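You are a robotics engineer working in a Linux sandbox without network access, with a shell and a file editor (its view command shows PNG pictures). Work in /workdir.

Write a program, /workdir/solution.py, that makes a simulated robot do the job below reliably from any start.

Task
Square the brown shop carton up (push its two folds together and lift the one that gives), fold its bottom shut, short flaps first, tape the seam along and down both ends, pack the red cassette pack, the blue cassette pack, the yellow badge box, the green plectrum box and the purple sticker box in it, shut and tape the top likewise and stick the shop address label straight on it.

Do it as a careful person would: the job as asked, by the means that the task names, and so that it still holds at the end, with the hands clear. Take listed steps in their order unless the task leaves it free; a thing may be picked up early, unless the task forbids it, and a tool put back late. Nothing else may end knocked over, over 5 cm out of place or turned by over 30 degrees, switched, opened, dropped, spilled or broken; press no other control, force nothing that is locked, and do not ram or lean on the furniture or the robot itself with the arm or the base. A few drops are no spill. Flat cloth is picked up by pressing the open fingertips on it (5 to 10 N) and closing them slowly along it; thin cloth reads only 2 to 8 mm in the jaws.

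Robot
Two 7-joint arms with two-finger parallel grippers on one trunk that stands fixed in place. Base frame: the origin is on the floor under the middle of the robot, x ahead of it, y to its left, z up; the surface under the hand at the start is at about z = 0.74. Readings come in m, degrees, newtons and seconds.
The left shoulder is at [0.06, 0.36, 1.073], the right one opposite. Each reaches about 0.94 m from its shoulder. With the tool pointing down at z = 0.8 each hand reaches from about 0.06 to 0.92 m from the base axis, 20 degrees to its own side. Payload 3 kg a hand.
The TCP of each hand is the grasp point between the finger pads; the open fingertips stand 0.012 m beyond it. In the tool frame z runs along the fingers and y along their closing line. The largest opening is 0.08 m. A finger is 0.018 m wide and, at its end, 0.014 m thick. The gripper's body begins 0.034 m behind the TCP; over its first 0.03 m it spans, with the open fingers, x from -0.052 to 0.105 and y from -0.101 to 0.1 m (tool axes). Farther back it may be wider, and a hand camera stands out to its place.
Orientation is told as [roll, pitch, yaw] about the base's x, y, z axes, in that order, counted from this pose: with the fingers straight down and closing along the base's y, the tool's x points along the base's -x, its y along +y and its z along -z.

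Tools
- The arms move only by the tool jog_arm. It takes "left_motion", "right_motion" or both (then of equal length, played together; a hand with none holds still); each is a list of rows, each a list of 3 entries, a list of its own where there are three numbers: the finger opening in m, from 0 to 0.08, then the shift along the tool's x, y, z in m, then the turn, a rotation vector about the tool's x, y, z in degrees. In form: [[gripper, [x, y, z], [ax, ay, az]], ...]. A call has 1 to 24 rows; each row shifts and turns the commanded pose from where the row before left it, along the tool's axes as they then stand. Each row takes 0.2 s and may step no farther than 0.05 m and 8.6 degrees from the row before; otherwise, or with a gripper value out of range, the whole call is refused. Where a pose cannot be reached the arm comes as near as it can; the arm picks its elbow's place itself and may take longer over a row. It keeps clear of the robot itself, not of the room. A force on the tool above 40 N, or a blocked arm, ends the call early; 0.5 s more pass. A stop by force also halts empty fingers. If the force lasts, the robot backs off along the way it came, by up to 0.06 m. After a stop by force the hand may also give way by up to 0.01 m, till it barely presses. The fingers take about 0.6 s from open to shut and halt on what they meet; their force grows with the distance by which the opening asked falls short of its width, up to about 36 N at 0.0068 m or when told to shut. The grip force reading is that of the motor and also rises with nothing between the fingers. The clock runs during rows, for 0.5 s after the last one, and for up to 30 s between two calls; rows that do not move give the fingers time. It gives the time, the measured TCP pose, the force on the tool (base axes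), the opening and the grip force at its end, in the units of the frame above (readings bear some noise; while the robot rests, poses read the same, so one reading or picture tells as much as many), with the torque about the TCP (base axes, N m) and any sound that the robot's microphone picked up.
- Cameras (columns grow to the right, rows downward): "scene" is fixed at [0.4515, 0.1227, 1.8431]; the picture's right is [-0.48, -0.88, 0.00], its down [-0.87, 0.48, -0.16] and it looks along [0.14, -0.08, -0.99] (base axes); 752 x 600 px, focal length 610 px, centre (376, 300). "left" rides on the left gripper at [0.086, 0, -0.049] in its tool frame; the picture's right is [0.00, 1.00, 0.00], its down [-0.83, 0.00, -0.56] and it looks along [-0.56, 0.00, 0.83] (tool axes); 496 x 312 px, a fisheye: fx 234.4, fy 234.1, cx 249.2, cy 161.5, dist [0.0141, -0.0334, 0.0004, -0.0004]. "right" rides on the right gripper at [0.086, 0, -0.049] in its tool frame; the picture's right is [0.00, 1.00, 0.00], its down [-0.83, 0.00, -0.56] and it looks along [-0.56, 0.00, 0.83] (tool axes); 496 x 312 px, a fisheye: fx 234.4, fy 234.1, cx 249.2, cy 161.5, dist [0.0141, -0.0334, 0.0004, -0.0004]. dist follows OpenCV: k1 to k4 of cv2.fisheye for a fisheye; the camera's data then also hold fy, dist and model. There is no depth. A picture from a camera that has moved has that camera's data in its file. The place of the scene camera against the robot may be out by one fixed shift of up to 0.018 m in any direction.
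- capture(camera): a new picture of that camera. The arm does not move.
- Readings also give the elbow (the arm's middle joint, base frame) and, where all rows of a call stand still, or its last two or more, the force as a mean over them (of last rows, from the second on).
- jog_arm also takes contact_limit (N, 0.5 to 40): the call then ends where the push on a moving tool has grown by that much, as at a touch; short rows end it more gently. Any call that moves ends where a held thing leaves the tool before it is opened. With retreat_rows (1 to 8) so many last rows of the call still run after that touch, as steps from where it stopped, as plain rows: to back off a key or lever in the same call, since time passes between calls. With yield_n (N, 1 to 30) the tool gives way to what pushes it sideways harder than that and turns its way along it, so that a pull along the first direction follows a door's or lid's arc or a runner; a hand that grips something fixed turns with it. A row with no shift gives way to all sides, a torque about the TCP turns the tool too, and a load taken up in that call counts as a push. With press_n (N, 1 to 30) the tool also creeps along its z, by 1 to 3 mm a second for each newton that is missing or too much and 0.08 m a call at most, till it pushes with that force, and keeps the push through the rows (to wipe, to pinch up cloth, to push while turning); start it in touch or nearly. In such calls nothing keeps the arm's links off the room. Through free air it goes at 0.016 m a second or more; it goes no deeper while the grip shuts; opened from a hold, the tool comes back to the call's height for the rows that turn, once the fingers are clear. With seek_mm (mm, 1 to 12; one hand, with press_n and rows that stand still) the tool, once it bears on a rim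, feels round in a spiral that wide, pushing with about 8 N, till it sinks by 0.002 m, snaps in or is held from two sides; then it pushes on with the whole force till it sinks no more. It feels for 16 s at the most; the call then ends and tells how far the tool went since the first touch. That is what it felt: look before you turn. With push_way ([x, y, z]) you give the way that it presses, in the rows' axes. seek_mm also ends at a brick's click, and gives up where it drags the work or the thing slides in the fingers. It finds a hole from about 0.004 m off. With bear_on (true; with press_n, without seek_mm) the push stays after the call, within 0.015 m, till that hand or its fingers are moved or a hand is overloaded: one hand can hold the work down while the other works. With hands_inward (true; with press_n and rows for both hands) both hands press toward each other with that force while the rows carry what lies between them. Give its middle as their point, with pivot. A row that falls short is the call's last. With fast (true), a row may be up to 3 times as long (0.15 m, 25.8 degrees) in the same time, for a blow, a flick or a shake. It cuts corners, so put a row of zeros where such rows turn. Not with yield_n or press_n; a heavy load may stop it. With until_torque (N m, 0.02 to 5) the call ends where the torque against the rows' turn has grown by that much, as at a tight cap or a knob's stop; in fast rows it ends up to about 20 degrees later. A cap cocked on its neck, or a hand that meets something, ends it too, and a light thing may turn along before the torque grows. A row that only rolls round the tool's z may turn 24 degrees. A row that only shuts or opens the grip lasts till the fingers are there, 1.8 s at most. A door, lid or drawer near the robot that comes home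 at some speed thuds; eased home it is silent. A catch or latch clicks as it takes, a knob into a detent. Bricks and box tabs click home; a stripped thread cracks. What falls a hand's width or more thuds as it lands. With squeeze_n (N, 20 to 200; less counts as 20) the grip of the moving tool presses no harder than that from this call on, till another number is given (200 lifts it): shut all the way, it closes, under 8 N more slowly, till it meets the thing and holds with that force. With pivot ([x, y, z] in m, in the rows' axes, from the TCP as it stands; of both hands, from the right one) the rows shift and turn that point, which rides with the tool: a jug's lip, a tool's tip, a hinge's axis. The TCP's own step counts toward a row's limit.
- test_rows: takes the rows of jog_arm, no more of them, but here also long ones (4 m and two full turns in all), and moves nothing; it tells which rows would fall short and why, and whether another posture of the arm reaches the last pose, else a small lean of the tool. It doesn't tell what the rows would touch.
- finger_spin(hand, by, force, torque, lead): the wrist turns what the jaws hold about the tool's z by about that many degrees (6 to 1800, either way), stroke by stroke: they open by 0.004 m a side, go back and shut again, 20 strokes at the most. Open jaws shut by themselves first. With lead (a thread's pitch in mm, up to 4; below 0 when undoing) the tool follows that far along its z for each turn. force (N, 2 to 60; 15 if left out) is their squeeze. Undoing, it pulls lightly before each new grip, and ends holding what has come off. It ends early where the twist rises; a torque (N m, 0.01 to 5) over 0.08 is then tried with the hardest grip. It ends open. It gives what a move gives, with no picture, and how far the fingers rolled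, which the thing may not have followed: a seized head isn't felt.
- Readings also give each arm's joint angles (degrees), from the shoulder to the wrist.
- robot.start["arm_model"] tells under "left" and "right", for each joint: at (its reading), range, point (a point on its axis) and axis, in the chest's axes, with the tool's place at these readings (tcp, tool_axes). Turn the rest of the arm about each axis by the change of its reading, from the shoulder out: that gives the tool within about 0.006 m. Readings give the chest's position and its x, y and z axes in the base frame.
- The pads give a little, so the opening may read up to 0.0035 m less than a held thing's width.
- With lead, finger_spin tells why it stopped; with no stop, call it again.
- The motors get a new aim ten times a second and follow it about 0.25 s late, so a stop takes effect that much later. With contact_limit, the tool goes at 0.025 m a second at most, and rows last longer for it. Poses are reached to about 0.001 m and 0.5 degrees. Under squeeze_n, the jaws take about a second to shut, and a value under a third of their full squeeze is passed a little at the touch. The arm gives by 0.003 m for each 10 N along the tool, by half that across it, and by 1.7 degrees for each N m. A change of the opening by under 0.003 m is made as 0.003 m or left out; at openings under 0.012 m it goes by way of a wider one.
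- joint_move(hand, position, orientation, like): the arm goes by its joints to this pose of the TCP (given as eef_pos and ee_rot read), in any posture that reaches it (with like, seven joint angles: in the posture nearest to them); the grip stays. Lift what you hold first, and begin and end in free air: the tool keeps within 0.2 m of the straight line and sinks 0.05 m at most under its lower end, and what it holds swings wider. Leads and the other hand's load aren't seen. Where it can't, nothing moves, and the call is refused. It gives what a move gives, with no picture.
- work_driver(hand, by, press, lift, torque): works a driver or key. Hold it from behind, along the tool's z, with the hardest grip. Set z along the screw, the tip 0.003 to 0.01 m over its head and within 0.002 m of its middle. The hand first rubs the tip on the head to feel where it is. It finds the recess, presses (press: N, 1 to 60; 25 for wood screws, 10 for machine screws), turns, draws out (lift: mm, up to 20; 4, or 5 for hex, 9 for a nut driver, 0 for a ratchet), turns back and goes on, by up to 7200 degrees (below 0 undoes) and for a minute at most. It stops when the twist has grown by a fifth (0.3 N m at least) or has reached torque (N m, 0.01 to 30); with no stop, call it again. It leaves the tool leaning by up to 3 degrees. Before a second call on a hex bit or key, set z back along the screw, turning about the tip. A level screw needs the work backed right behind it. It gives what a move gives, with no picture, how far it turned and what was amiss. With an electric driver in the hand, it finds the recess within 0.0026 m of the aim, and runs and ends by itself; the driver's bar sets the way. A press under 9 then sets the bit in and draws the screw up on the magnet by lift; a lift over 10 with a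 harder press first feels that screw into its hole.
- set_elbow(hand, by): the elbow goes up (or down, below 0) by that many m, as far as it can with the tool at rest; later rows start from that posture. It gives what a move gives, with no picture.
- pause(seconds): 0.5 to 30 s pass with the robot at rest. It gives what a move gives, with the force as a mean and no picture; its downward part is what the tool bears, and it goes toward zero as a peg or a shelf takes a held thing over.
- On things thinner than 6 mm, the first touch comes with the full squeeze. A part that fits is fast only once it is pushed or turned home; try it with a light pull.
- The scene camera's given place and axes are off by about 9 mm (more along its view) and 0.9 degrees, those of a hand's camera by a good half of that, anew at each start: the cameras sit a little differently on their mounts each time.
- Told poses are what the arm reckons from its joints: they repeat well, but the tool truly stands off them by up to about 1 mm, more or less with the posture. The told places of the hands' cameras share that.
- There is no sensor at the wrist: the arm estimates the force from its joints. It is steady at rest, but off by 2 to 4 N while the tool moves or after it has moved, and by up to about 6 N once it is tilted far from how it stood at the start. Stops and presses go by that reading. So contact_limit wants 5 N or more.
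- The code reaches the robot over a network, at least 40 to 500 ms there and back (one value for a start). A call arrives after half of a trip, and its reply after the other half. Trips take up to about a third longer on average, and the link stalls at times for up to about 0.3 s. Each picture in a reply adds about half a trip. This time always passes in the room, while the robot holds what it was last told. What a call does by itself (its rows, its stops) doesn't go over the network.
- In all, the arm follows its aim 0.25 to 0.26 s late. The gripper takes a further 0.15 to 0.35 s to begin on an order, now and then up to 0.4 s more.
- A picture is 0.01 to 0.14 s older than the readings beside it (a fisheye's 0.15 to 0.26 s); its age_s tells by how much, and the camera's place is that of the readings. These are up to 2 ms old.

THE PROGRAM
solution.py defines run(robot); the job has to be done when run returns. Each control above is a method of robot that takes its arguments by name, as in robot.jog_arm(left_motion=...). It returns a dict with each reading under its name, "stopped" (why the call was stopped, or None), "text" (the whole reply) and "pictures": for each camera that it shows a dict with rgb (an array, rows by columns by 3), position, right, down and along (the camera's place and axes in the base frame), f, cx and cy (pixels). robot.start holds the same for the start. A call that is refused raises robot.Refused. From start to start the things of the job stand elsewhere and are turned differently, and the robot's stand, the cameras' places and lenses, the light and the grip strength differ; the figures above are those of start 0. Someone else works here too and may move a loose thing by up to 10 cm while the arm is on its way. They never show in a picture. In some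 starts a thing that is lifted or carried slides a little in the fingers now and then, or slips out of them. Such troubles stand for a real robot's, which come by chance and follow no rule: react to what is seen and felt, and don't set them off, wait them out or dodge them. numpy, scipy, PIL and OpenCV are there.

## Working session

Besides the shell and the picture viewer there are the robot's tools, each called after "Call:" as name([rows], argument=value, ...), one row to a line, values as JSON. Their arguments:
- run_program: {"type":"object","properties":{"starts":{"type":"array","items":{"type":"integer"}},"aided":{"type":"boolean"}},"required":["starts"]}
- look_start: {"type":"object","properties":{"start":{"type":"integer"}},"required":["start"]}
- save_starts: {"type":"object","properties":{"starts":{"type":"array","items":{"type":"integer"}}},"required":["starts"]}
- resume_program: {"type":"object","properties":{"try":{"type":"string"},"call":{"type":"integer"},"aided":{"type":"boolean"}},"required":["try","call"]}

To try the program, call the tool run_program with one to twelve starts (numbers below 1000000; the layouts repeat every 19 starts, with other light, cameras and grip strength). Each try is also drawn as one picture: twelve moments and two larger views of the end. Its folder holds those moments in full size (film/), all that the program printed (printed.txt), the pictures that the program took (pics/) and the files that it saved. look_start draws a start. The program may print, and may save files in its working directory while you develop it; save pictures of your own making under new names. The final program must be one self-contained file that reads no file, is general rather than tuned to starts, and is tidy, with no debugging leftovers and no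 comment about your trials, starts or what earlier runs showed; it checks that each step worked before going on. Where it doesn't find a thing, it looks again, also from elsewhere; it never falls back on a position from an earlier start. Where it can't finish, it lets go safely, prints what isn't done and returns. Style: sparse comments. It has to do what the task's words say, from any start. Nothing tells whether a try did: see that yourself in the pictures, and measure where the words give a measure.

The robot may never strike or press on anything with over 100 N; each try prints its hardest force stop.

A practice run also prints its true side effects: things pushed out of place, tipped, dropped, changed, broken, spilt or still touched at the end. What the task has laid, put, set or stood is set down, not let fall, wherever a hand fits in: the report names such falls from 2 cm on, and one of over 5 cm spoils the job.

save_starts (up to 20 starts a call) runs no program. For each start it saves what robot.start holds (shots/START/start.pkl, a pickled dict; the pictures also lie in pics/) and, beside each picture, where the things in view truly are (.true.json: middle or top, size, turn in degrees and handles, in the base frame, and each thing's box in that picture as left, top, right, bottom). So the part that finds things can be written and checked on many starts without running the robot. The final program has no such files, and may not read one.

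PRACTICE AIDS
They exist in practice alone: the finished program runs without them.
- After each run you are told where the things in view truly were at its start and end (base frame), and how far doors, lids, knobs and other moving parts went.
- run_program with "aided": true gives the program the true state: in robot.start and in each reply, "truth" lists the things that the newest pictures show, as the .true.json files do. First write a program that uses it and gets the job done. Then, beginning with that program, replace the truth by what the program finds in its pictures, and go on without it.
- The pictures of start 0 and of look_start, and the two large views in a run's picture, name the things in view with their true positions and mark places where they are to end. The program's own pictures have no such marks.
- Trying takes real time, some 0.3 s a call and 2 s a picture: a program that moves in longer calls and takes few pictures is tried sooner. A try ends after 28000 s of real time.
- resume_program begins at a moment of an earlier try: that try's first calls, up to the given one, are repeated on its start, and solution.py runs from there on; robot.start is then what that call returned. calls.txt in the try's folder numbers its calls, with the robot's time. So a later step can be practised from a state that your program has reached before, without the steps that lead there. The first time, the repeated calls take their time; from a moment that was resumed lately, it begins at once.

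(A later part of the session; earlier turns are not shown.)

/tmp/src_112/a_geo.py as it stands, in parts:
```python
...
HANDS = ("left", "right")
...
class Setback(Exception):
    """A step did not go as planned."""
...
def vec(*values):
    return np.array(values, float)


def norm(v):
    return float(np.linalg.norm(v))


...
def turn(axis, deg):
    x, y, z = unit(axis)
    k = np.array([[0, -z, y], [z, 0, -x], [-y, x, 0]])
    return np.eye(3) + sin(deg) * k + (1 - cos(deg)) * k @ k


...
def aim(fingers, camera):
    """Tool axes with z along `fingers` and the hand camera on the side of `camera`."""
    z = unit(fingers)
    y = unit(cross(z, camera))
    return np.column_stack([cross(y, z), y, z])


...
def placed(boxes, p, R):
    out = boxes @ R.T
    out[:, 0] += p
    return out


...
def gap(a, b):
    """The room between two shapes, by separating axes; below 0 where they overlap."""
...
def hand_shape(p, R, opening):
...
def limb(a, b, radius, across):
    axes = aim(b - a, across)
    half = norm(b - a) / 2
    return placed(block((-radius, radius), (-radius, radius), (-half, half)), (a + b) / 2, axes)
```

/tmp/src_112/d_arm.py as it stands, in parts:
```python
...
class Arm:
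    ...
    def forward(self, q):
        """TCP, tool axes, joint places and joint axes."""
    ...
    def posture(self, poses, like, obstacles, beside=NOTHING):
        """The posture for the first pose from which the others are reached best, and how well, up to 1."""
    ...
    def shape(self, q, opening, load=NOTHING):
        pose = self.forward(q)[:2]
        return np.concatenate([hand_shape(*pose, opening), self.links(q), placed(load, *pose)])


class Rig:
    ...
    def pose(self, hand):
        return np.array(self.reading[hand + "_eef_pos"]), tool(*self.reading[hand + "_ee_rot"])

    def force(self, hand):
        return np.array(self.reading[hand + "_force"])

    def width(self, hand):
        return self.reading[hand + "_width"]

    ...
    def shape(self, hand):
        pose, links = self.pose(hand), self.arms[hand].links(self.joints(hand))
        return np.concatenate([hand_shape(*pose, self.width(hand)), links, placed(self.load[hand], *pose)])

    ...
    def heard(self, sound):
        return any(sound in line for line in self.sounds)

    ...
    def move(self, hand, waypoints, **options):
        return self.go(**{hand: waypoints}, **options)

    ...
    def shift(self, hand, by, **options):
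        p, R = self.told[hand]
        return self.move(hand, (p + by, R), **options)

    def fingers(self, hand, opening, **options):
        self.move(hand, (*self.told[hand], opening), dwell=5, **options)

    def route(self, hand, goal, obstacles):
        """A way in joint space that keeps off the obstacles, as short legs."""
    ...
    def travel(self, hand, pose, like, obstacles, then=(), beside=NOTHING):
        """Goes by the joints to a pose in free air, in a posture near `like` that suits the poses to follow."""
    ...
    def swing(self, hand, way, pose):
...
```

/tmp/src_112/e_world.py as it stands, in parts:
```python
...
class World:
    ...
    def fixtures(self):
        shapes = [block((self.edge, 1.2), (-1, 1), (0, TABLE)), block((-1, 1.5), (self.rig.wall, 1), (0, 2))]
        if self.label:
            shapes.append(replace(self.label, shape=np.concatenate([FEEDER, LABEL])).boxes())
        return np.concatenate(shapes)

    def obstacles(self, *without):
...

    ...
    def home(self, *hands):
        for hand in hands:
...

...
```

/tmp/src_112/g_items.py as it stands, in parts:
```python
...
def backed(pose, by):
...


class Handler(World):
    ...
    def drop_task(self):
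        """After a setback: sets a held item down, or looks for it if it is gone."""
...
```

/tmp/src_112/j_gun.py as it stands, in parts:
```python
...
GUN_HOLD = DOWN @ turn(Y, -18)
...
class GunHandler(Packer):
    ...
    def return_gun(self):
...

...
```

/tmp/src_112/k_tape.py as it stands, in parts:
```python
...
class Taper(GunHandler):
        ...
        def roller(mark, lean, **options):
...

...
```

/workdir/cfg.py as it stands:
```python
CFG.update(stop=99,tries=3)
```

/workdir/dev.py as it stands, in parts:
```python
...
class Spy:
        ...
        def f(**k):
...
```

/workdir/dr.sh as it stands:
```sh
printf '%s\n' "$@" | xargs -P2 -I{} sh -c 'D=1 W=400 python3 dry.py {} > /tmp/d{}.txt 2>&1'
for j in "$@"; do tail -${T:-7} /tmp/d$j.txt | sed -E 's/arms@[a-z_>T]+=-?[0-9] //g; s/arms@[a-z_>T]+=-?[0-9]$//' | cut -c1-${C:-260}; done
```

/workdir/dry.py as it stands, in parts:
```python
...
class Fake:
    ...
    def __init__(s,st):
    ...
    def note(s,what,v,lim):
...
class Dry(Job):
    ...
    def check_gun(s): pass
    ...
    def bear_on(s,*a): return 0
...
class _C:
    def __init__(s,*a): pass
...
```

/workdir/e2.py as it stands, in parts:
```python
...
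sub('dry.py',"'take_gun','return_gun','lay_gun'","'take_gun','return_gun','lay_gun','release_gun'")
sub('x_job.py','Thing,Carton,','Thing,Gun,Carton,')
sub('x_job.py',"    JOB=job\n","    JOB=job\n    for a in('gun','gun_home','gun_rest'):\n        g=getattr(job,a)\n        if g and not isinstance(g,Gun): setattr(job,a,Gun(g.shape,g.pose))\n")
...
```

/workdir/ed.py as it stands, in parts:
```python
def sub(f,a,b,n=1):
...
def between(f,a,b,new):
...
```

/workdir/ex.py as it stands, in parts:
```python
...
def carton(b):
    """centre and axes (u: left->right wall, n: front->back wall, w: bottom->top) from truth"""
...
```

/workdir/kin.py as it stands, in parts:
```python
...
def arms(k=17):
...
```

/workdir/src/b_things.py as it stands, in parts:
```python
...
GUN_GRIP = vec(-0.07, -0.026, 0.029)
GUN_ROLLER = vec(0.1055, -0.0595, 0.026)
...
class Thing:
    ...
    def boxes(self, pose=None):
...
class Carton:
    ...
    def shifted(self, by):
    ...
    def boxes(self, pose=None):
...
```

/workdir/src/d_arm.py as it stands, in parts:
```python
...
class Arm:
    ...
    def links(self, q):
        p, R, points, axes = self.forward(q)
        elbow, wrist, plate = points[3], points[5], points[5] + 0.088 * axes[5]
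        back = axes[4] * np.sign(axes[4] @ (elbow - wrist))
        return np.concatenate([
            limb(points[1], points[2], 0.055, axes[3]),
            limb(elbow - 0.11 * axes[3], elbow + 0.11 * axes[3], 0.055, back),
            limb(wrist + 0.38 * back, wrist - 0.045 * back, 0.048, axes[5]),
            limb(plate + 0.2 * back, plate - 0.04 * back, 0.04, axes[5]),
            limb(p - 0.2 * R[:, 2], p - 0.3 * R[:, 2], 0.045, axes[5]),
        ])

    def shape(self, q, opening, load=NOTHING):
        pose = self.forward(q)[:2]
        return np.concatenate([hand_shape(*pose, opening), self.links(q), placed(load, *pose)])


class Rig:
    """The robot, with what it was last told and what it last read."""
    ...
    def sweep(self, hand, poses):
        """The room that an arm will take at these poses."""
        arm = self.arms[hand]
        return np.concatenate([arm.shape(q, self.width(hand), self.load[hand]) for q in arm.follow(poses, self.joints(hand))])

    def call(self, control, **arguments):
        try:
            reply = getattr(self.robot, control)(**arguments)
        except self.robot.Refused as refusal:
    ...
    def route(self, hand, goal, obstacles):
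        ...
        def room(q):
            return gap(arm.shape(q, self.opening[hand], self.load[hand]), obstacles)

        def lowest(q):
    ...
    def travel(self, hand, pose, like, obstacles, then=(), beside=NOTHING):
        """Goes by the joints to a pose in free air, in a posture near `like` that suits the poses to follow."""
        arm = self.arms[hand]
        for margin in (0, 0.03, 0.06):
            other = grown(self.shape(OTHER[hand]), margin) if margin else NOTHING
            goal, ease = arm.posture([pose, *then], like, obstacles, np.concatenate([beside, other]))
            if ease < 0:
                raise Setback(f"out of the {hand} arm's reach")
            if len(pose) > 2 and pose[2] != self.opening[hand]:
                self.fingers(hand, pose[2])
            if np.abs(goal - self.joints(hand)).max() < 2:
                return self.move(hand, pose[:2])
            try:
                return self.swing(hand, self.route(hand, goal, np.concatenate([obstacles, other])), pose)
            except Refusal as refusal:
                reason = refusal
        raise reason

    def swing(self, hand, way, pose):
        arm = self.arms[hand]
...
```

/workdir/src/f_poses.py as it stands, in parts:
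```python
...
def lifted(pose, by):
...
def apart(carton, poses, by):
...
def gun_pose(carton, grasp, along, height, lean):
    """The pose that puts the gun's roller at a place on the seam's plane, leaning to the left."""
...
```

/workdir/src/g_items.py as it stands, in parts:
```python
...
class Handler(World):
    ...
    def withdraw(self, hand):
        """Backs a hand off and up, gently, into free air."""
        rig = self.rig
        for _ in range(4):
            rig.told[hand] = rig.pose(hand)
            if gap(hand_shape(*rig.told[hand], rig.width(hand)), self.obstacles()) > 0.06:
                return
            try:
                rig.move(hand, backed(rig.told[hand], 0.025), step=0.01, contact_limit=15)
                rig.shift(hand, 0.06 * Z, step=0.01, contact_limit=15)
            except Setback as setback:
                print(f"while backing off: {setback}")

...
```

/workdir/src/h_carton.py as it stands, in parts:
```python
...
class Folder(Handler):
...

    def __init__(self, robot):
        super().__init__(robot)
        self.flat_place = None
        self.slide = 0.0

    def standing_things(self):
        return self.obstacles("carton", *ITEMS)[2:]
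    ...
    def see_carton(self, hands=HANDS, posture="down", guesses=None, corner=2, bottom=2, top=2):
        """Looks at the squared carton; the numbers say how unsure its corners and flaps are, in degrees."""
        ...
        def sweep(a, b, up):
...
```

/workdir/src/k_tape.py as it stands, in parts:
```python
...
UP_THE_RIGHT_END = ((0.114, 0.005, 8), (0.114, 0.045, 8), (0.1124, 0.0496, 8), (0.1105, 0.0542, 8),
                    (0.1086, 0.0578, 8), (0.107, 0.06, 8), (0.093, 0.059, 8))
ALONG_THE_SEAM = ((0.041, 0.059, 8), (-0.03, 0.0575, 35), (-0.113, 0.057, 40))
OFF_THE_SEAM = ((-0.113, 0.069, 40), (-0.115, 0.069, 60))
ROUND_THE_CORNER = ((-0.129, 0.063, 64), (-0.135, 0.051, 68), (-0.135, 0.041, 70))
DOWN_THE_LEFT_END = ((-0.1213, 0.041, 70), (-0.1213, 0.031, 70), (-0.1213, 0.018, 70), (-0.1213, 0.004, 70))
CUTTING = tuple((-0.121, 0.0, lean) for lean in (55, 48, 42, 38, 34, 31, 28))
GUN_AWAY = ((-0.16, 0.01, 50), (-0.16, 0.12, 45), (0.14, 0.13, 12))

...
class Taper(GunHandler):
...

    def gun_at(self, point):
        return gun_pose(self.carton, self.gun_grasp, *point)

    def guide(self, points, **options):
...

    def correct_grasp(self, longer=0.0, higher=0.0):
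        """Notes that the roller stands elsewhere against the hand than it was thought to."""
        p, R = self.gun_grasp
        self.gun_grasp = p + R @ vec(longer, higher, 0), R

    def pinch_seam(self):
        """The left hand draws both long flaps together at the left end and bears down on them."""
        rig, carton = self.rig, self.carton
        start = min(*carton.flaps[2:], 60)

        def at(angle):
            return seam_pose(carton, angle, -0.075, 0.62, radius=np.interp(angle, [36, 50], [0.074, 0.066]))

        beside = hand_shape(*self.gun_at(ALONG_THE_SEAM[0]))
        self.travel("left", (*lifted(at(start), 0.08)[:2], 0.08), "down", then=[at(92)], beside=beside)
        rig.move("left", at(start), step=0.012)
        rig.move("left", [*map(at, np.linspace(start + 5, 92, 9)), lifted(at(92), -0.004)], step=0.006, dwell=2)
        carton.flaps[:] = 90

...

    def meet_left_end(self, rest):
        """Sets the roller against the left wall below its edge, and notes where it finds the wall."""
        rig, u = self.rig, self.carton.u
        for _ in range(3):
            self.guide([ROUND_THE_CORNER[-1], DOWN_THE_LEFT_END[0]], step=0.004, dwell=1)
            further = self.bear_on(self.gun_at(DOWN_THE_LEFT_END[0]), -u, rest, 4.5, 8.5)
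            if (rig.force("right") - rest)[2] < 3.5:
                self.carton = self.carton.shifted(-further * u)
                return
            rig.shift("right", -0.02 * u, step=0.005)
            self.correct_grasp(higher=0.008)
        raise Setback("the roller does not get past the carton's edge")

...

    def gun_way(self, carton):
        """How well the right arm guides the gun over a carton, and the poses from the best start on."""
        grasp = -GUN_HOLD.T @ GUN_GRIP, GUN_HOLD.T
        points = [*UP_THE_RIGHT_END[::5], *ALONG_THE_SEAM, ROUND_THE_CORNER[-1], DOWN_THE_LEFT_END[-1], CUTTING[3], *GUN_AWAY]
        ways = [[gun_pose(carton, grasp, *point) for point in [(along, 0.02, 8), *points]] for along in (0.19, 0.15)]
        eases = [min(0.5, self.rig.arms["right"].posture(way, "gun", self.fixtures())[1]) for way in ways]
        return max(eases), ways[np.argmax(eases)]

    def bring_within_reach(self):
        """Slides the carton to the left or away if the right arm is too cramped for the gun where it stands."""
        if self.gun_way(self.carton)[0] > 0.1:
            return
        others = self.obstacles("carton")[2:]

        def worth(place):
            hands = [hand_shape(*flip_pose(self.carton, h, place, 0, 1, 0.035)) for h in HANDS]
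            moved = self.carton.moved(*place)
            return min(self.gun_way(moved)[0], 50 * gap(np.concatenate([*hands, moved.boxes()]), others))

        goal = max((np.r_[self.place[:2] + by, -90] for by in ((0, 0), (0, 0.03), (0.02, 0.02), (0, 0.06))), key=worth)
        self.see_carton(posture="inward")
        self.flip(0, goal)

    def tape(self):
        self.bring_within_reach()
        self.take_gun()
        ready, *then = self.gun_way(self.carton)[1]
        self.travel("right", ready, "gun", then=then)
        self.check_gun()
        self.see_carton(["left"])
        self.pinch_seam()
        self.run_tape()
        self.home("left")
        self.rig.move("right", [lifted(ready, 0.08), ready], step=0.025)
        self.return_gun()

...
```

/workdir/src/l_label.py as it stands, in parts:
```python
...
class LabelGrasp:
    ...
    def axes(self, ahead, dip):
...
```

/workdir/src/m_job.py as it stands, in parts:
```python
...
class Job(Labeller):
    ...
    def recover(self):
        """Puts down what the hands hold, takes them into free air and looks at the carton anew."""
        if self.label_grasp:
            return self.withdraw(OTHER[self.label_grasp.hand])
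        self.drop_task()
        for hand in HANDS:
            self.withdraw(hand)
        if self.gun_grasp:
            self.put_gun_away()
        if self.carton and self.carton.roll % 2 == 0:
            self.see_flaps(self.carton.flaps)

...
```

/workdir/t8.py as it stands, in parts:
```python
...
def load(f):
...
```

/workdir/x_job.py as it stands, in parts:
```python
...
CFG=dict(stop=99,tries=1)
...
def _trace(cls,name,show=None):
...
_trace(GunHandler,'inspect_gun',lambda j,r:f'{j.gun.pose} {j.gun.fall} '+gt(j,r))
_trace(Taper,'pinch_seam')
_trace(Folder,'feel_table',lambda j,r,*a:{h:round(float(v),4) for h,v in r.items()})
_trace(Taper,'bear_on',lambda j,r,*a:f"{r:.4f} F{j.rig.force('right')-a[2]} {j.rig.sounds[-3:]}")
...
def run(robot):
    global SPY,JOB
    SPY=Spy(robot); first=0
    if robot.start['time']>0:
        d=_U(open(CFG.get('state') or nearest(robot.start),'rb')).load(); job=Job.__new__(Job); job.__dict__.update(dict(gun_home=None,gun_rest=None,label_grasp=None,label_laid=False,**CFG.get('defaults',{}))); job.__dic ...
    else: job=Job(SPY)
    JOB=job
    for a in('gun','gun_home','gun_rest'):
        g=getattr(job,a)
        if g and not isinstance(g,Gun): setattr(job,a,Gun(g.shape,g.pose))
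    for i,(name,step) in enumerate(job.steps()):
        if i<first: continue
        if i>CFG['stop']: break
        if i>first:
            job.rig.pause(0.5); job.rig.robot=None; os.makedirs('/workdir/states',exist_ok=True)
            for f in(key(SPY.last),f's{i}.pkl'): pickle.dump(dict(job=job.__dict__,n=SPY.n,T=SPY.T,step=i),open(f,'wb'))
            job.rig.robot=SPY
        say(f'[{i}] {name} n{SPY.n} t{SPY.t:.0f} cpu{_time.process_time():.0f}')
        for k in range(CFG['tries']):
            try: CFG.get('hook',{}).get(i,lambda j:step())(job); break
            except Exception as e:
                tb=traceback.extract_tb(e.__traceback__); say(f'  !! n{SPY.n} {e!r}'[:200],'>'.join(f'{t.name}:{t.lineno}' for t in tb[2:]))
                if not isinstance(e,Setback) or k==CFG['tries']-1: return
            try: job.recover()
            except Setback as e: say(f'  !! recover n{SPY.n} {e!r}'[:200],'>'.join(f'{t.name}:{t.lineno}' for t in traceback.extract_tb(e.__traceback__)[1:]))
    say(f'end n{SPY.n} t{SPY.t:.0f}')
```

```bash
cd /workdir; cat dry.py; cat ed.py; ls dry_extra.py; sed -n '1,40p' tsee.py
```

```text
"""kinematic dry run: python3 dry.py [layouts] [-v]"""
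import sys,traceback,copy; sys.path.insert(0,'/workdir')
import os; os.environ['OMP_NUM_THREADS']=os.environ['OPENBLAS_NUM_THREADS']='1'
from tsee import *
import g_items,i_flaps,functools; print=functools.partial(print,flush=True)
class Fake:
    class Refused(Exception): pass
    def __init__(s,st):
        s.start=st; s.A={h:Arm(st,h) for h in HANDS}; s.q={h:np.array(st[h+'_joint angles'],float) for h in HANDS}; s.w={h:.08 for h in HANDS}; s.n=0; s.notes={}
        s.cmd={h:s.A[h].forward(s.q[h])[:2] for h in HANDS}; s.r=s.reply()
    def reply(s):
        r=dict(text='',stopped=None); s.n+=1
        for h in HANDS:
            p,R=s.A[h].forward(s.q[h])[:2]
            r.update({h+'_eef_pos':p,h+'_ee_rot':Rotation.from_matrix(R@DOWN).as_euler('xyz',degrees=True),h+'_force':np.zeros(3),h+'_width':s.w[h],h+'_joint angles':s.q[h].copy()})
        return r
    def note(s,what,v,lim):
        if v<lim:
            fr=[f.name for f in traceback.extract_stack() if '/src/' in f.filename and f.name not in('call','play','go','move','both','shift','fingers','<lambda>')]
            k=what+'@'+'>'.join(fr[-2:] if fr[-1]!='travel' else [x for x in fr if x!='travel'][-1:]+['T']); s.notes[k]=min(v,s.notes.get(k,9e9))
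    def check(s,hs):
        j=s.job; sh={h:s.A[h].shape(s.q[h],max(s.w[h],0)) for h in HANDS}
        if os.environ.get('V') and gap(*sh.values())<-.005:
            N='slab bump cam wrist f f f f upper elbow fore plate link7'.split(); g,a,b=min((gap(sh['left'][[a]],sh['right'][[b]]),a,b) for a in range(13) for b in range(13))
            print(s.n,[f'{f.name}:{f.lineno}' for f in traceback.extract_stack() if '/src/' in f.filename and 'd_arm' not in f.filename][-1],f'{g*1e3:.0f} L{N[a]} R{N[b]}',s.q['left'].round(),s.q['right'].round())
        s.note('arms',gap(*sh.values())*1e3,5); s.note('wall',(j.rig.wall-corners(sh['left'])[:,1].max())*1e3,15)
        for h in hs:
            s.note('slack'+h[0]+str(np.argmin(np.minimum(s.q[h]-s.A[h].low,s.A[h].high-s.q[h]))+1),s.A[h].slack(s.q[h]),3)
            s.note('feeder',gap(sh[h],j.fixtures()[2:3])*1e3,2)
            if j.gun and not any(f.name in('take_gun','return_gun','lay_gun','release_gun') for f in traceback.extract_stack()) and not j.gun_grasp: s.note('gun',gap(sh[h],j.gun.body)*1e3,2)
            if not any(f.name in('pick','set_down','pack') for f in traceback.extract_stack()):
                for c,t in j.items.items(): s.note(c,gap(sh[h],t.boxes())*1e3,2)
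        if j.gun_grasp and any(f.name=='run_tape' for f in traceback.extract_stack()):
            g=placed(j.rig.load['right'],*s.A['right'].forward(s.q['right'])[:2]); s.note('gunleft',gap(g,sh['left'])*1e3,0); s.note('gunthings',gap(g,j.obstacles('gun','carton'))*1e3,3)
    def jog_arm(s,**k):
        hs=[h for h in HANDS if h+'_motion' in k]; n=len(k[hs[0]+'_motion'])
        for i in range(n):
            for h in hs:
                w,d,t=k[h+'_motion'][i]; p,R=s.cmd[h]
                if norm(d)>.05 or norm(t)>8.6 or not 0<=w<=.08: raise s.Refused(str((w,d,t)))
                s.cmd[h]=p+R@d,R@spun(t); s.w[h]=w; s.q[h]=s.A[h].follow([s.cmd[h]],s.q[h])[-1]
            if i%4==3 or i==n-1: s.check(hs)
        return s.reply()
    def joint_move(s,hand,position,orientation,like):
        s.cmd[hand]=np.array(position),tool(*orientation); q0=s.q[hand]; q1=s.A[hand].follow([s.cmd[hand]],np.array(like))[-1]
        for t in (.33,.66,1): s.q[hand]=q0+(q1-q0)*t; s.check([hand])
        return s.reply()
    def pause(s,seconds): return s.reply()
class Dry(Job):
    def survey(s): s.over_flat_carton()
    def view(s,*a): return None
    def over_flat_carton(s):
        s.rig.picture=lambda *a:None
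        for index in (0,1): s.rig.go(**{h:s.lookout(h,index) for h in HANDS})
        Job.over_flat_carton(s)
    def fit_carton(s,views,guesses,slack):
        s.carton=replace(guesses[0],pose=guesses[0].pose.copy())
        if s.carton.pose[3]>20: s.carton.pose[3]=90
    def refind(s,c,v=()): return s.items[c]
    def update_items(s,v): pass
    def find_gun(s,v): return s.gun
    def find_label(s,v): return s.label
    def check_hold(s): pass
    def check_gun(s): pass
    def holds(s,*a): return True
    def taped(s,*a): return s.carton.flaps[2]>80
    def check_label(s): s.see_carton()
    def bear_on(s,*a): return 0
    def see_flaps(s,e,*a,**k):
        s.carton.flaps[:]=e
        return Job.see_flaps(s,e,*a,**k)
if os.path.exists('/workdir/dry_extra.py'): exec(open('/workdir/dry_extra.py').read())
import l_label as k_label
class _C:
    def __init__(s,*a): pass
    def counts(s,*a): return 0,0,1
k_label.Cover=_C
g_items.misplaced=lambda *a:False
_post=Arm.posture
def post(s,poses,like,obstacles,beside=NOTHING):
    r=_post(s,poses,like,obstacles,beside)
    if r[1]<0 and any(f.name=='travel' for f in traceback.extract_stack()) and os.environ.get('D'):
        print('  posture fails',s.hand,[p[0].round(2) for p in poses],poses[0][1][:,2].round(2),poses[0][1][:,0].round(2))
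        for e,w in SWIVELS[:9]:
            q=s.solve(*poses[0][:2],like,vec(e,0,-e,0,w,0,-w))
            if q is None: print('   ',e,w,None); continue
            path=s.follow(poses[1:],q,13); print('   ',e,w,q.round(),len(path),[f"{s.slack(x):.0f}j{np.argmin(np.minimum(x-s.low,s.high-x))+1}/{gap(s.links(x),obstacles)*1e3:.0f}" for x in path])
    return r
Arm.posture=post
_as=Rig.astray
def as2(s,h):
    r=_as(s,h)
    if r and os.environ.get('D'): print('  short',h,s.pose(h)[0].round(3),s.told[h][0].round(3),round(norm(rotvec(s.pose(h)[1].T@s.told[h][1]))),s.joints(h).round())
    return r
Rig.astray=as2
def one(k):
    L=copy.deepcopy(unp('/workdir/layouts2.pkl')[k]); st=pickle.load(open(f'/workdir/shots/{k}/start.pkl','rb')); f=Fake(st); j=Dry(f); f.job=j; j.rig.reading=f.r; j.rig.told=dict(f.cmd)
    j.rig.wall=L.pop('wall'); j.__dict__.update(L); j.rig.heard=lambda x:x=='rip'; t0=time.time(); o=''
    j.gun=Gun(j.gun.shape,j.gun.pose)
    j.carton.pose[:2]+=0.08*j.carton.u[:2]
    j.bare=L.get('bare',(GRID[...,0]>j.edge)&(GRID[...,1]<j.rig.wall-.12)&(GRID[...,0]<.8))
    for i,(name,step) in enumerate(j.steps()):
        if i>int(os.environ.get('STOP',99)): break
        try: step()
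        except Exception as e:
            o=f' !! [{i}] {e!r} '+'>'.join(f'{t.name}:{t.lineno}' for t in traceback.extract_tb(e.__traceback__)[1:]); break
    return f"{k} {j.place} s{j.slide} n{f.n} {time.time()-t0:.0f}s{o} "+' '.join(f'{a}={b:.0f}' for a,b in f.notes.items())
if __name__=='__main__':
    from multiprocessing import Pool
    ks=[int(a) for a in sys.argv[1:]] or range(19)
    for r in Pool(min(len(ks),os.cpu_count())).imap(one,ks): print(r[:int(os.environ.get('W',420))],flush=True)
def sub(f,a,b,n=1):
    f=f if '.' in f else __import__('glob').glob(f'/workdir/src/{f}_*.py')[0]
    s=open(f).read(); assert a in s,(f,a); open(f,'w').write(s.replace(a,b,n))
def between(f,a,b,new):
    f=f if '.' in f else __import__('glob').glob(f'/workdir/src/{f}_*.py')[0]
    s=open(f).read(); i=s.index(a); j=s.index(b,i+1) if b else len(s); open(f,'w').write(s[:i]+new+s[j:])
import sys,pickle,time,glob; sys.path.insert(0,'/workdir/src')
import importlib,os
_m=importlib.import_module(os.path.basename(sorted(glob.glob('/workdir/src/[a-z]_*.py'))[-1])[:-3]); globals().update({k:v for k,v in _m.__dict__.items() if not k.startswith('__')})
np.set_printoptions(linewidth=200,suppress=True,precision=3)
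class _U(pickle.Unpickler):
    def find_class(s,m,n): return globals()[n] if 'run_path' in m or m in('__main__','sol') else super().find_class(m,n)
def unp(f): return _U(open(f,'rb')).load()
def pic(f,edge=0.25):
    d=unp(f); L=Lens(d['pic']); L.mount=d['mount']; L.grey=d['grey']; v=View(d['pic'],L,d['body'],edge); v.T=d['T']; v.hand=d['hand']; return v
def pics(run,ns=None,edge=0.25):
    d=glob.glob(f'/workdir/runs/{run}*')[0]
    return [pic(f,edge) for f in (sorted(glob.glob(d+'/p0*.pkl')) if ns is None else [f'{d}/p{n:04d}.pkl' for n in ns])]
def draw(v,items=(),s=1,gain=110):
    im=np.clip(v.rgb*gain,0,255); im[~v.clear]*=0.6; im=cv2.resize(im.astype(np.uint8),None,fx=s,fy=s,interpolation=cv2.INTER_CUBIC)
    for boxes,col in items:
        for P,c in ((v.outline(boxes)[2],(0,255,255)),(v.trace(boxes,col,3)[2],(255,0,255))):
            for p in P: cv2.circle(im,tuple(np.round((p+0.5)*s-0.5).astype(int).tolist()),0 if c[0]==0 or s<2 else 1,c,-1)
    return im
def save(im,cols=2,f='/workdir/v/a.png'):
    if isinstance(im,list):
        im=im+[im[0]*0]*(-len(im)%cols); im=np.vstack([np.hstack(im[i:i+cols]) for i in range(0,len(im),cols)])
    cv2.imwrite(f,np.ascontiguousarray(im[...,::-1]))ls: cannot access 'dry_extra.py': No such file or directory
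```

```bash
cd /workdir; cp -r src /tmp/src_113; cat > /tmp/e.py <<'EOF'
import sys; sys.path.insert(0,'/workdir')
from ed import *
# shoulder housing
sub('d','''            limb(p - 0.2 * R[:, 2], p - 0.3 * R[:, 2], 0.045, axes[5]),
        ])
''','''            limb(p - 0.2 * R[:, 2], p - 0.3 * R[:, 2], 0.045, axes[5]),
            limb(points[1] - 0.125 * axes[1], points[1] + 0.125 * axes[1], 0.055, axes[0]),
        ])

    def elbow_room(self, q):
        """How far the forearm is from folding onto its own shoulder."""
        links = self.links(q)
        return gap(links[2:4], links[5:]) + 0.035
''')
sub('d','''            return gap(arm.shape(q, self.opening[hand], self.load[hand]), obstacles)
''','''            return min(gap(arm.shape(q, self.opening[hand], self.load[hand]), obstacles), arm.elbow_room(q))
''')
sub('d','''        arm = self.arms[hand]
        for margin in (0, 0.03, 0.06):
''','''        arm = self.arms[hand]
        opening = pose[2] if len(pose) > 2 else self.opening[hand]
        if opening and len(self.load[hand]):
            raise Setback(f"the {hand} hand is not empty")
        for margin in (0, 0.03, 0.06):
''')
sub('d','''            if len(pose) > 2 and pose[2] != self.opening[hand]:
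                self.fingers(hand, pose[2])
''','''            if opening != self.opening[hand]:
                self.fingers(hand, opening)
''')
sub('d','''            try:
                return self.swing(hand, self.route(hand, goal, np.concatenate([obstacles, other])), pose)
            except Refusal as refusal:
                reason = refusal
        raise reason
''','''            way = self.route(hand, goal, np.concatenate([obstacles, other]))
            try:
                return self.swing(hand, way, pose)
            except Refusal as refusal:
                print(refusal)
        way = self.route(hand, goal, obstacles)
        self.move(hand, [arm.forward(q)[:2] for q in way[:-1]] + [pose[:2]], step=0.025, deg=6)
''')
# attempts
sub('m','''            try:
                step()
                return True
''','''            try:
                if not self.held and not self.gun_grasp:
                    step()
                    return True
''')
sub('m','''        self.drop_task()
        for hand in HANDS:
''','''        self.drop_task()
        for hand in HANDS:
''')
sub('g','''            if gap(hand_shape(*rig.told[hand], rig.width(hand)), self.obstacles()) > 0.06:
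                return
            try:
                rig.move(hand, backed(rig.told[hand], 0.025), step=0.01, contact_limit=15)
''','''            shape = np.concatenate([hand_shape(*rig.told[hand], rig.width(hand)), placed(rig.load[hand], *rig.told[hand])])
            if gap(shape, self.obstacles()) > 0.06:
                return
            try:
                if not len(rig.load[hand]):
                    rig.move(hand, backed(rig.told[hand], 0.025), step=0.01, contact_limit=15)
''')
EOF
python3 /tmp/e.py; cat > t10.py <<'EOF'
from t8 import *
import re
j=load('runs/113_start15/s14.pkl'); rig=j.rig
for d in sorted(glob.glob('runs/113*')):
    o=[]
    for l in open(d+'/all.txt'):
        if ' joint ' in l:
            h='left' if ' joint L' in l else 'right'; q=np.array(eval(re.findall(r' q([-0-9,]+)',l)[-1]),float)
            o.append((round(1e3*rig.arms[h].elbow_room(q)),int(q[3]),l.split()[0],l.split()[-1][-25:]))
    print(d,len(o),sorted(o)[:14])
a=rig.arms['right']
for q in ((25,-52,-59,169,-71,33,-84),(29,-35,-74,169,-85,5,-62),(3,-33,19,173,-143,34,-22),(9,-41,-35,172,-97,11,-60)): print(q,a.elbow_room(np.array(q,float)))
for q4 in range(140,175,5): print(q4,[round(1e3*a.elbow_room(vec(0,q2,q3,q4,-120,40,0))) for q2,q3 in ((-30,0),(-30,30),(-30,-30),(-30,-60),(0,0),(-50,0))])
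EOF
python3 t10.py
```

```text
runs/113_start15 230 [(-4, 172, '609', 'tape:2383>return_gun:2110'), (-2, 169, '230', 'seal:2397>tape:2376'), (18, 163, '229', 'seal:2397>tape:2376'), (18, 167, '15', '>pick:1484>reach_for:1461'), (19, 162, '568', 'seal:2397>tape:2376'), (22, 169, '267', 'tape:2383>return_gun:2110'), (28, 167, '373', '>pick:1484>reach_for:1461'), (29, 161, '569', 'seal:2397>tape:2376'), (32, 161, '30', '>pick:1484>reach_for:1461'), (32, 170, '268', 'tape:2383>return_gun:2110'), (35, 171, '608', 'tape:2383>return_gun:2110'), (35, 171, '611', 'rton:1732>bring_both:1074'), (40, 168, '231', 'seal:2397>tape:2376'), (45, 164, '269', 'tape:2383>return_gun:2110')]
runs/113_start17 98 [(96, 156, '156', 'laps:1919>bring_both:1075'), (101, 158, '205', 'seal:2397>tape:2376'), (104, 158, '206', 'seal:2397>tape:2376'), (116, 152, '117', 'rton:1732>bring_both:1074'), (126, 170, '17', '>pick:1484>reach_for:1461'), (132, 162, '207', 'seal:2397>tape:2376'), (133, 150, '155', 'laps:1919>bring_both:1075'), (135, 147, '275', 'rton:1732>bring_both:1075'), (135, 155, '204', 'seal:2397>tape:2376'), (138, 149, '116', 'rton:1732>bring_both:1074'), (150, 145, '143', 'rton:1732>bring_both:1075'), (157, 142, '170', 'shut:1950>fold_flaps:1928'), (160, 151, '261', 'rton:1732>bring_both:1074'), (160, 162, '16', '>pick:1484>reach_for:1461')]
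(25, -52, -59, 169, -71, 33, -84) 0.009221065525840524
(29, -35, -74, 169, -85, 5, -62) -0.007384938047661965
(3, -33, 19, 173, -143, 34, -22) 0.071699844884832
(9, -41, -35, 172, -97, 11, -60) -0.0035703306373554844
140 [182, 174, 150, 129, 175, 198]
145 [162, 154, 129, 107, 159, 176]
150 [141, 134, 108, 84, 141, 152]
155 [118, 113, 86, 61, 122, 128]
160 [95, 92, 64, 38, 102, 102]
165 [70, 70, 42, 16, 81, 75]
170 [45, 49, 19, -6, 59, 48]
```

```bash
cd /workdir; cat > /tmp/e.py <<'EOF'
import sys; sys.path.insert(0,'/workdir')
from ed import *
sub('k','GUN_AWAY = ((-0.16, 0.01, 50), (-0.16, 0.12, 45), (0.14, 0.13, 12))','''GUN_AWAY = ((-0.145, 0.005, 42), (-0.145, 0.09, 35), (0.14, 0.1, 12))
# Degrees by which the gun has tipped in the jaws for each metre that it pries them apart.
PRYING = 3800''')
between('k','    def correct_grasp','    def pinch_seam','''    def roller(self):
        (p, R), (at, axes) = self.rig.told["right"], self.gun_grasp
        return p + R @ (at + axes @ GUN_ROLLER)

    def correct_grasp(self, longer=0.0, higher=0.0, tipped=0.0):
        """Notes that the roller stands elsewhere against the hand than it was thought to."""
        (p, R), tip = self.gun_grasp, turn(Z, -tipped)
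        self.gun_grasp = p + R @ (vec(longer, higher, 0) + GUN_GRIP - tip @ GUN_GRIP), R @ tip

''')
between('k','    def meet_left_end','    def gun_way','''    def meet_left_end(self, point, rest):
        """Presses the roller on the left wall, and notes where the wall is and how far the gun tips in the jaws."""
        rig, u = self.rig, self.carton.u
        width = rig.width("right")
        self.guide([point], step=0.004, dwell=1)
        self.bear_on(self.gun_at(point), -u, rest, 4.5, 8.5)
        pried = rig.width("right") - width
        self.correct_grasp(tipped=PRYING * pried if pried > 0.0006 else 0.0)
        self.carton = self.carton.shifted(((self.roller() - self.carton.centre) @ u - point[0]) * u)

    def start_strip(self, rest):
        """Rolls the tape's end up the right wall and onto the seam."""
        self.rig.sounds.clear()
        self.guide(UP_THE_RIGHT_END[:1], step=0.006, dwell=2)
        self.guide(UP_THE_RIGHT_END[1:], step=0.003, dwell=1)
        self.correct_grasp(longer=self.bear_on(self.gun_at(UP_THE_RIGHT_END[-1]), Z, rest, 5.5, 10))
        self.guide(ALONG_THE_SEAM[:1], step=0.006, dwell=2)
        if not self.rig.heard("rip"):
            raise Setback("no tape comes off the roll")

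    def finish_strip(self, rest):
        """Rolls the tape down the left wall and swings the blade into it."""
        rig = self.rig
        self.guide(ROUND_THE_CORNER, step=0.005)
        for _ in range(3):
            self.meet_left_end(DOWN_THE_LEFT_END[0], rest)
            if (rig.force("right") - rest)[2] < 3.5:
                break
            rig.shift("right", -0.02 * self.carton.u, step=0.005)
            self.correct_grasp(higher=0.008)
            self.guide(ROUND_THE_CORNER[-1:], step=0.004, dwell=1)
        else:
            raise Setback("the roller does not get past the carton's edge")
        height = (self.roller() - self.carton.centre)[2]
        self.guide([point for point in DOWN_THE_LEFT_END if point[1] < height - 0.003], step=0.004, dwell=1)
        rig.sounds.clear()
        for _ in range(2):
            for point in CUTTING:
                self.guide([point], step=0.005, deg=3, dwell=2)
                if rig.heard("snap"):
                    return
                if norm(rig.force("right") - rest) > 25:
                    break
            self.meet_left_end(CUTTING[0], rest)
        print("The blade was not heard cutting the tape.")

    def run_tape(self):
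        """Lays one strip over the seam and both ends; the left hand makes way and then holds the carton down."""
        rig, centre, u, v = self.rig, self.carton.centre, self.carton.u, self.carton.v
        self.guide([(0.14, 0.007, 8)], step=0.012, dwell=2)
        self.check_gun()
        rest = rig.force("right")
        self.start_strip(rest)
        p, R = rig.told["left"]
        upright = aim(-Z, -u)
        aside = centre - 0.36 * u + 0.36 * Z + 0.1 * v, upright, 0.07
        hold = centre + 0.06 * u + 0.055 * Z, upright
        above = hold[0] + 0.29 * Z + 0.07 * v, aim(0.2 * u - Z, -u)
        rig.move("left", [(p + 0.03 * Z, R), (p + 0.08 * Z - 0.08 * u, R)], step=0.02)
        beside = rig.sweep("right", [self.gun_at(way[-1]) for way in (ALONG_THE_SEAM, ROUND_THE_CORNER, DOWN_THE_LEFT_END, CUTTING)])
        self.travel("left", aside, "down", then=[above, hold], beside=beside)
        self.guide(ALONG_THE_SEAM[1:], step=0.007, dwell=2)
        self.guide(OFF_THE_SEAM, step=0.006, deg=4)
        self.way_out = [("left", [above, aside]), ("right", [self.gun_at(point) for point in GUN_AWAY[1:]])]
        rig.move("left", [above, lifted(hold, 0.016)])
        rig.move("left", hold, step=0.004, dwell=2)
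        self.finish_strip(rest)
        self.guide(GUN_AWAY[:1], step=0.01)
        rig.move("left", lifted(hold, 0.03))
        self.disentangle()

    def disentangle(self):
        """Parts the arms, which reach across each other at the end of a strip."""
        while self.way_out:
            self.rig.move(*self.way_out.pop(0))

''')
sub('k','''    def gun_at(self, point):
''','''    def __init__(self, robot):
        super().__init__(robot)
        self.way_out = []

    def gun_at(self, point):
''')
between('k','    def gun_way','    def bring_within_reach','''    def gun_way(self, carton):
        """How well the right arm guides the gun over a carton, and the poses from the best start on."""
        grasp = -GUN_HOLD.T @ GUN_GRIP, GUN_HOLD.T
        points = [*UP_THE_RIGHT_END[::5], *ALONG_THE_SEAM, ROUND_THE_CORNER[-1], DOWN_THE_LEFT_END[-1], CUTTING[3], *GUN_AWAY]
        ways = [[gun_pose(carton, grasp, *point) for point in [(along, 0.02, 8), *points]] for along in (0.19, 0.15)]
        ways = [[gun_pose(carton.shifted(0.07 * carton.v), grasp, 0.19, 0.02, 8), *way] for way in ways]
        eases = [min(0.5, self.rig.arms["right"].posture(way, "gun", self.fixtures())[1]) for way in ways]
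        return max(eases), ways[np.argmax(eases)]

''')
between('k','        ready, *then = self.gun_way','    def taped','''        entry, ready, *then = self.gun_way(self.carton)[1]
        self.travel("right", entry, "gun", then=[ready, *then])
        self.rig.move("right", ready, step=0.025)
        self.check_gun()
        self.see_carton(["left"])
        self.pinch_seam()
        self.run_tape()
        self.home("left")
        self.rig.move("right", [lifted(entry, 0.08), entry], step=0.025)
        self.return_gun()

''')
sub('m','''        self.drop_task()
''','''        self.drop_task()
        self.disentangle()
''')
sub('x_job.py',"""            try: CFG.get('hook',{}).get(i,lambda j:step())(job); break
""","""            try:
                if job.held or job.gun_grasp: raise Setback('still holding')
                CFG.get('hook',{}).get(i,lambda j:step())(job); break
""")
sub('x_job.py',"label_laid=False,","label_laid=False,way_out=[],")
sub('x_job.py',"_trace(Taper,'pinch_seam')","_trace(Taper,'pinch_seam')\n_trace(Taper,'meet_left_end',lambda j,r,*a:f\"w{j.rig.width('right')*1e3:.1f} h{(j.roller()-j.carton.centre)[2]*1e3:.0f}\")")
sub('dry.py',"j.rig.heard=lambda x:x=='rip'","j.rig.heard=lambda x:x=='rip' or j.rig.told['right'][1][2,1]**2<.25")
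sub('dry.py',"""        for h in hs:
            s.note('slack'""","""        for h in hs:
            if any(f.name=='swing' for f in traceback.extract_stack()): s.note('elbow',s.A[h].elbow_room(s.q[h])*1e3,15)
            s.note('slack'""")
sub('dry.py',"""        if j.gun_grasp and any(f.name=='run_tape' for f in traceback.extract_stack()):
""","""        if j.gun_grasp and any(f.name=='disentangle' for f in traceback.extract_stack()):
            s.note('guncarton',gap(placed(j.rig.load['right'],*s.A['right'].forward(s.q['right'])[:2]),j.carton.boxes())*1e3,10)
        if j.gun_grasp and any(f.name=='run_tape' for f in traceback.extract_stack()):
""")
EOF
python3 /tmp/e.py; time C=700 T=3 ./dr.sh 15 17; grep -o "arms@[a-z_>T]*=-[0-9]*" /tmp/d15.txt /tmp/d17.txt
```

```text
15 [  0.44  -0.12 -90.  ] s0.143 n618 31s guncarton@run_tape>disentangle=-3 arms@run_tape>guide=-10 
17 [  0.485  -0.06  -90.   ] s0.143 n540 19s guncarton@run_tape>disentangle=-3 
/tmp/d15.txt:arms@finish_strip>guide=-3
/tmp/d15.txt:arms@tape>run_tape=-3
/tmp/d15.txt:arms@spread_flaps>bend_flaps=-7
/tmp/d15.txt:arms@run_tape>guide=-10
/tmp/d15.txt:arms@run_tape>disentangle=-4
/tmp/d17.txt:arms@spread_flaps>bend_flaps=-3
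real	0m31.456s
user	0m49.628s
sys	0m0.212s
```

```bash
cd /workdir; sed -i "s/plate link7'.split()/plate link7 shoulder'.split()/; s/for a in range(13) for b in range(13)/for a in range(14) for b in range(14)/" dry.py; sed -i "s/plate link7'.split()/plate link7 shoulder'.split()/; s/range(13)/range(14)/g" t8.py; (V=1 STOP=5 python3 dry.py 15 | grep -v "^15 " | awk '!s[$2$4$5]++ || 1' | tail -12) ; time C=500 T=1 ./dr.sh 7 0 13 3; grep -o "arms@[a-z_>T]*=-[0-9][0-9]" /tmp/d{7,0,13,3}.txt
```

```text
7 [  0.44  -0.14 -90.  ] s0.07 n635 31s elbow@travel>swing=12 guncarton@run_tape>disentangle=-3 
0 [  0.485  -0.04  -90.   ] s0.07 n599 21s guncarton@run_tape>disentangle=-3 
13 [  0.53  -0.06 -90.  ] s0.143 n597 121s guncarton@run_tape>disentangle=-3 
3 [  0.44  -0.06 -90.  ] s0.07 n542 23s arms@run_tape>guide=-24 arms@tape>run_tape=-25 guncarton@run_tape>disentangle=-3 
/tmp/d3.txt:arms@run_tape>guide=-24
/tmp/d3.txt:arms@tape>run_tape=-25
real	2m22.048s
user	3m12.662s
sys	0m0.463s
```

```bash
cd /workdir; V=1 python3 dry.py 3 > /tmp/v3.txt & V=1 python3 dry.py 15 > /tmp/v15.txt; wait; head -30 /tmp/v3.txt | cut -c1-200; head -12 /tmp/v15.txt | cut -c1-200
```

```text
171 guide:39 -21 Lshoulder Rlink7 [-43. -20.  42. 110.  13.  85. -94.] [ -56.  -45.  115.  107.  -52.   55. -120.]
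171 guide:39 -24 Lshoulder Rlink7 [-43. -20.  42. 110.  13.  85. -94.] [ -57.  -46.  116.  105.  -52.   56. -122.]
172 run_tape:139 -25 Lshoulder Rlink7 [-39. -18.  54. 107.  18.  83. -79.] [ -57.  -46.  116.  105.  -52.   56. -122.]
172 run_tape:139 -25 Lshoulder Rlink7 [-38.   4.  77.  97.   2.  77. -52.] [ -57.  -46.  116.  105.  -52.   56. -122.]
186 disentangle:149 -7 Lshoulder Rlink7 [-17.  20.  70.  88. -13.  77. -37.] [ -55.  -46.  114.  111.  -51.   47. -103.]
186 disentangle:149 -6 Lshoulder Rlink7 [-44. -14.  66. 103.  19.  81. -70.] [ -55.  -46.  114.  111.  -51.   47. -103.]
186 disentangle:149 -6 Lshoulder Rlink7 [-44. -21.  50. 109.  18.  85. -88.] [ -55.  -46.  114.  111.  -51.   47. -103.]
246 bend_flaps:96 -6 Lwrist Rplate [ 20. -10.  30. 141.  14.  32. -51.] [-40.  -4.  67. 128.  24.  57. -76.]
459 guide:39 -8 Lshoulder Rlink7 [-24. -16.  28. 122.   8.  72. -89.] [ -59.  -45.  120.  111.  -56.   51. -105.]
459 guide:39 -9 Lshoulder Rlink7 [-24. -16.  28. 122.   8.  72. -89.] [ -63.  -49.  124.  106.  -54.   55. -112.]
459 guide:39 -10 Lshoulder Rlink7 [-24. -16.  28. 122.   8.  72. -89.] [ -63.  -50.  124.  104.  -54.   56. -114.]
3 [  0.44  -0.06 -90.  ] s0.07 n542 25s arms@square>open_up=-1 arms@run_tape>guide=-24 arms@tape>run_tape=-25 arms@finish_strip>guide=-1 guncarton@run_tape>disentangle=-3 arms@run_tape>disentangle=-7 
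273 bend_flaps:96 -7 Lwrist Rplate [ 20.   5.  34. 135.  -3.  24. -35.] [106.  -9. -83. 136.  10.  48. -73.]
517 guide:39 -8 Lshoulder Rlink7 [-24. -16.  28. 122.   8.  72. -89.] [ -59.  -45.  120.  111.  -56.   51. -105.]
517 guide:39 -9 Lshoulder Rlink7 [-24. -16.  28. 122.   8.  72. -89.] [ -62.  -49.  124.  106.  -54.   55. -112.]
517 guide:39 -10 Lshoulder Rlink7 [-24. -16.  28. 122.   8.  72. -89.] [ -63.  -50.  124.  104.  -54.   56. -114.]
15 [  0.44  -0.12 -90.  ] s0.143 n618 34s arms@finish_strip>guide=-3 arms@meet_left_end>guide=2 arms@tape>run_tape=-3 guncarton@run_tape>disentangle=-3 arms@spread_flaps>bend_flaps=-7 arms@run_tape>gu
```

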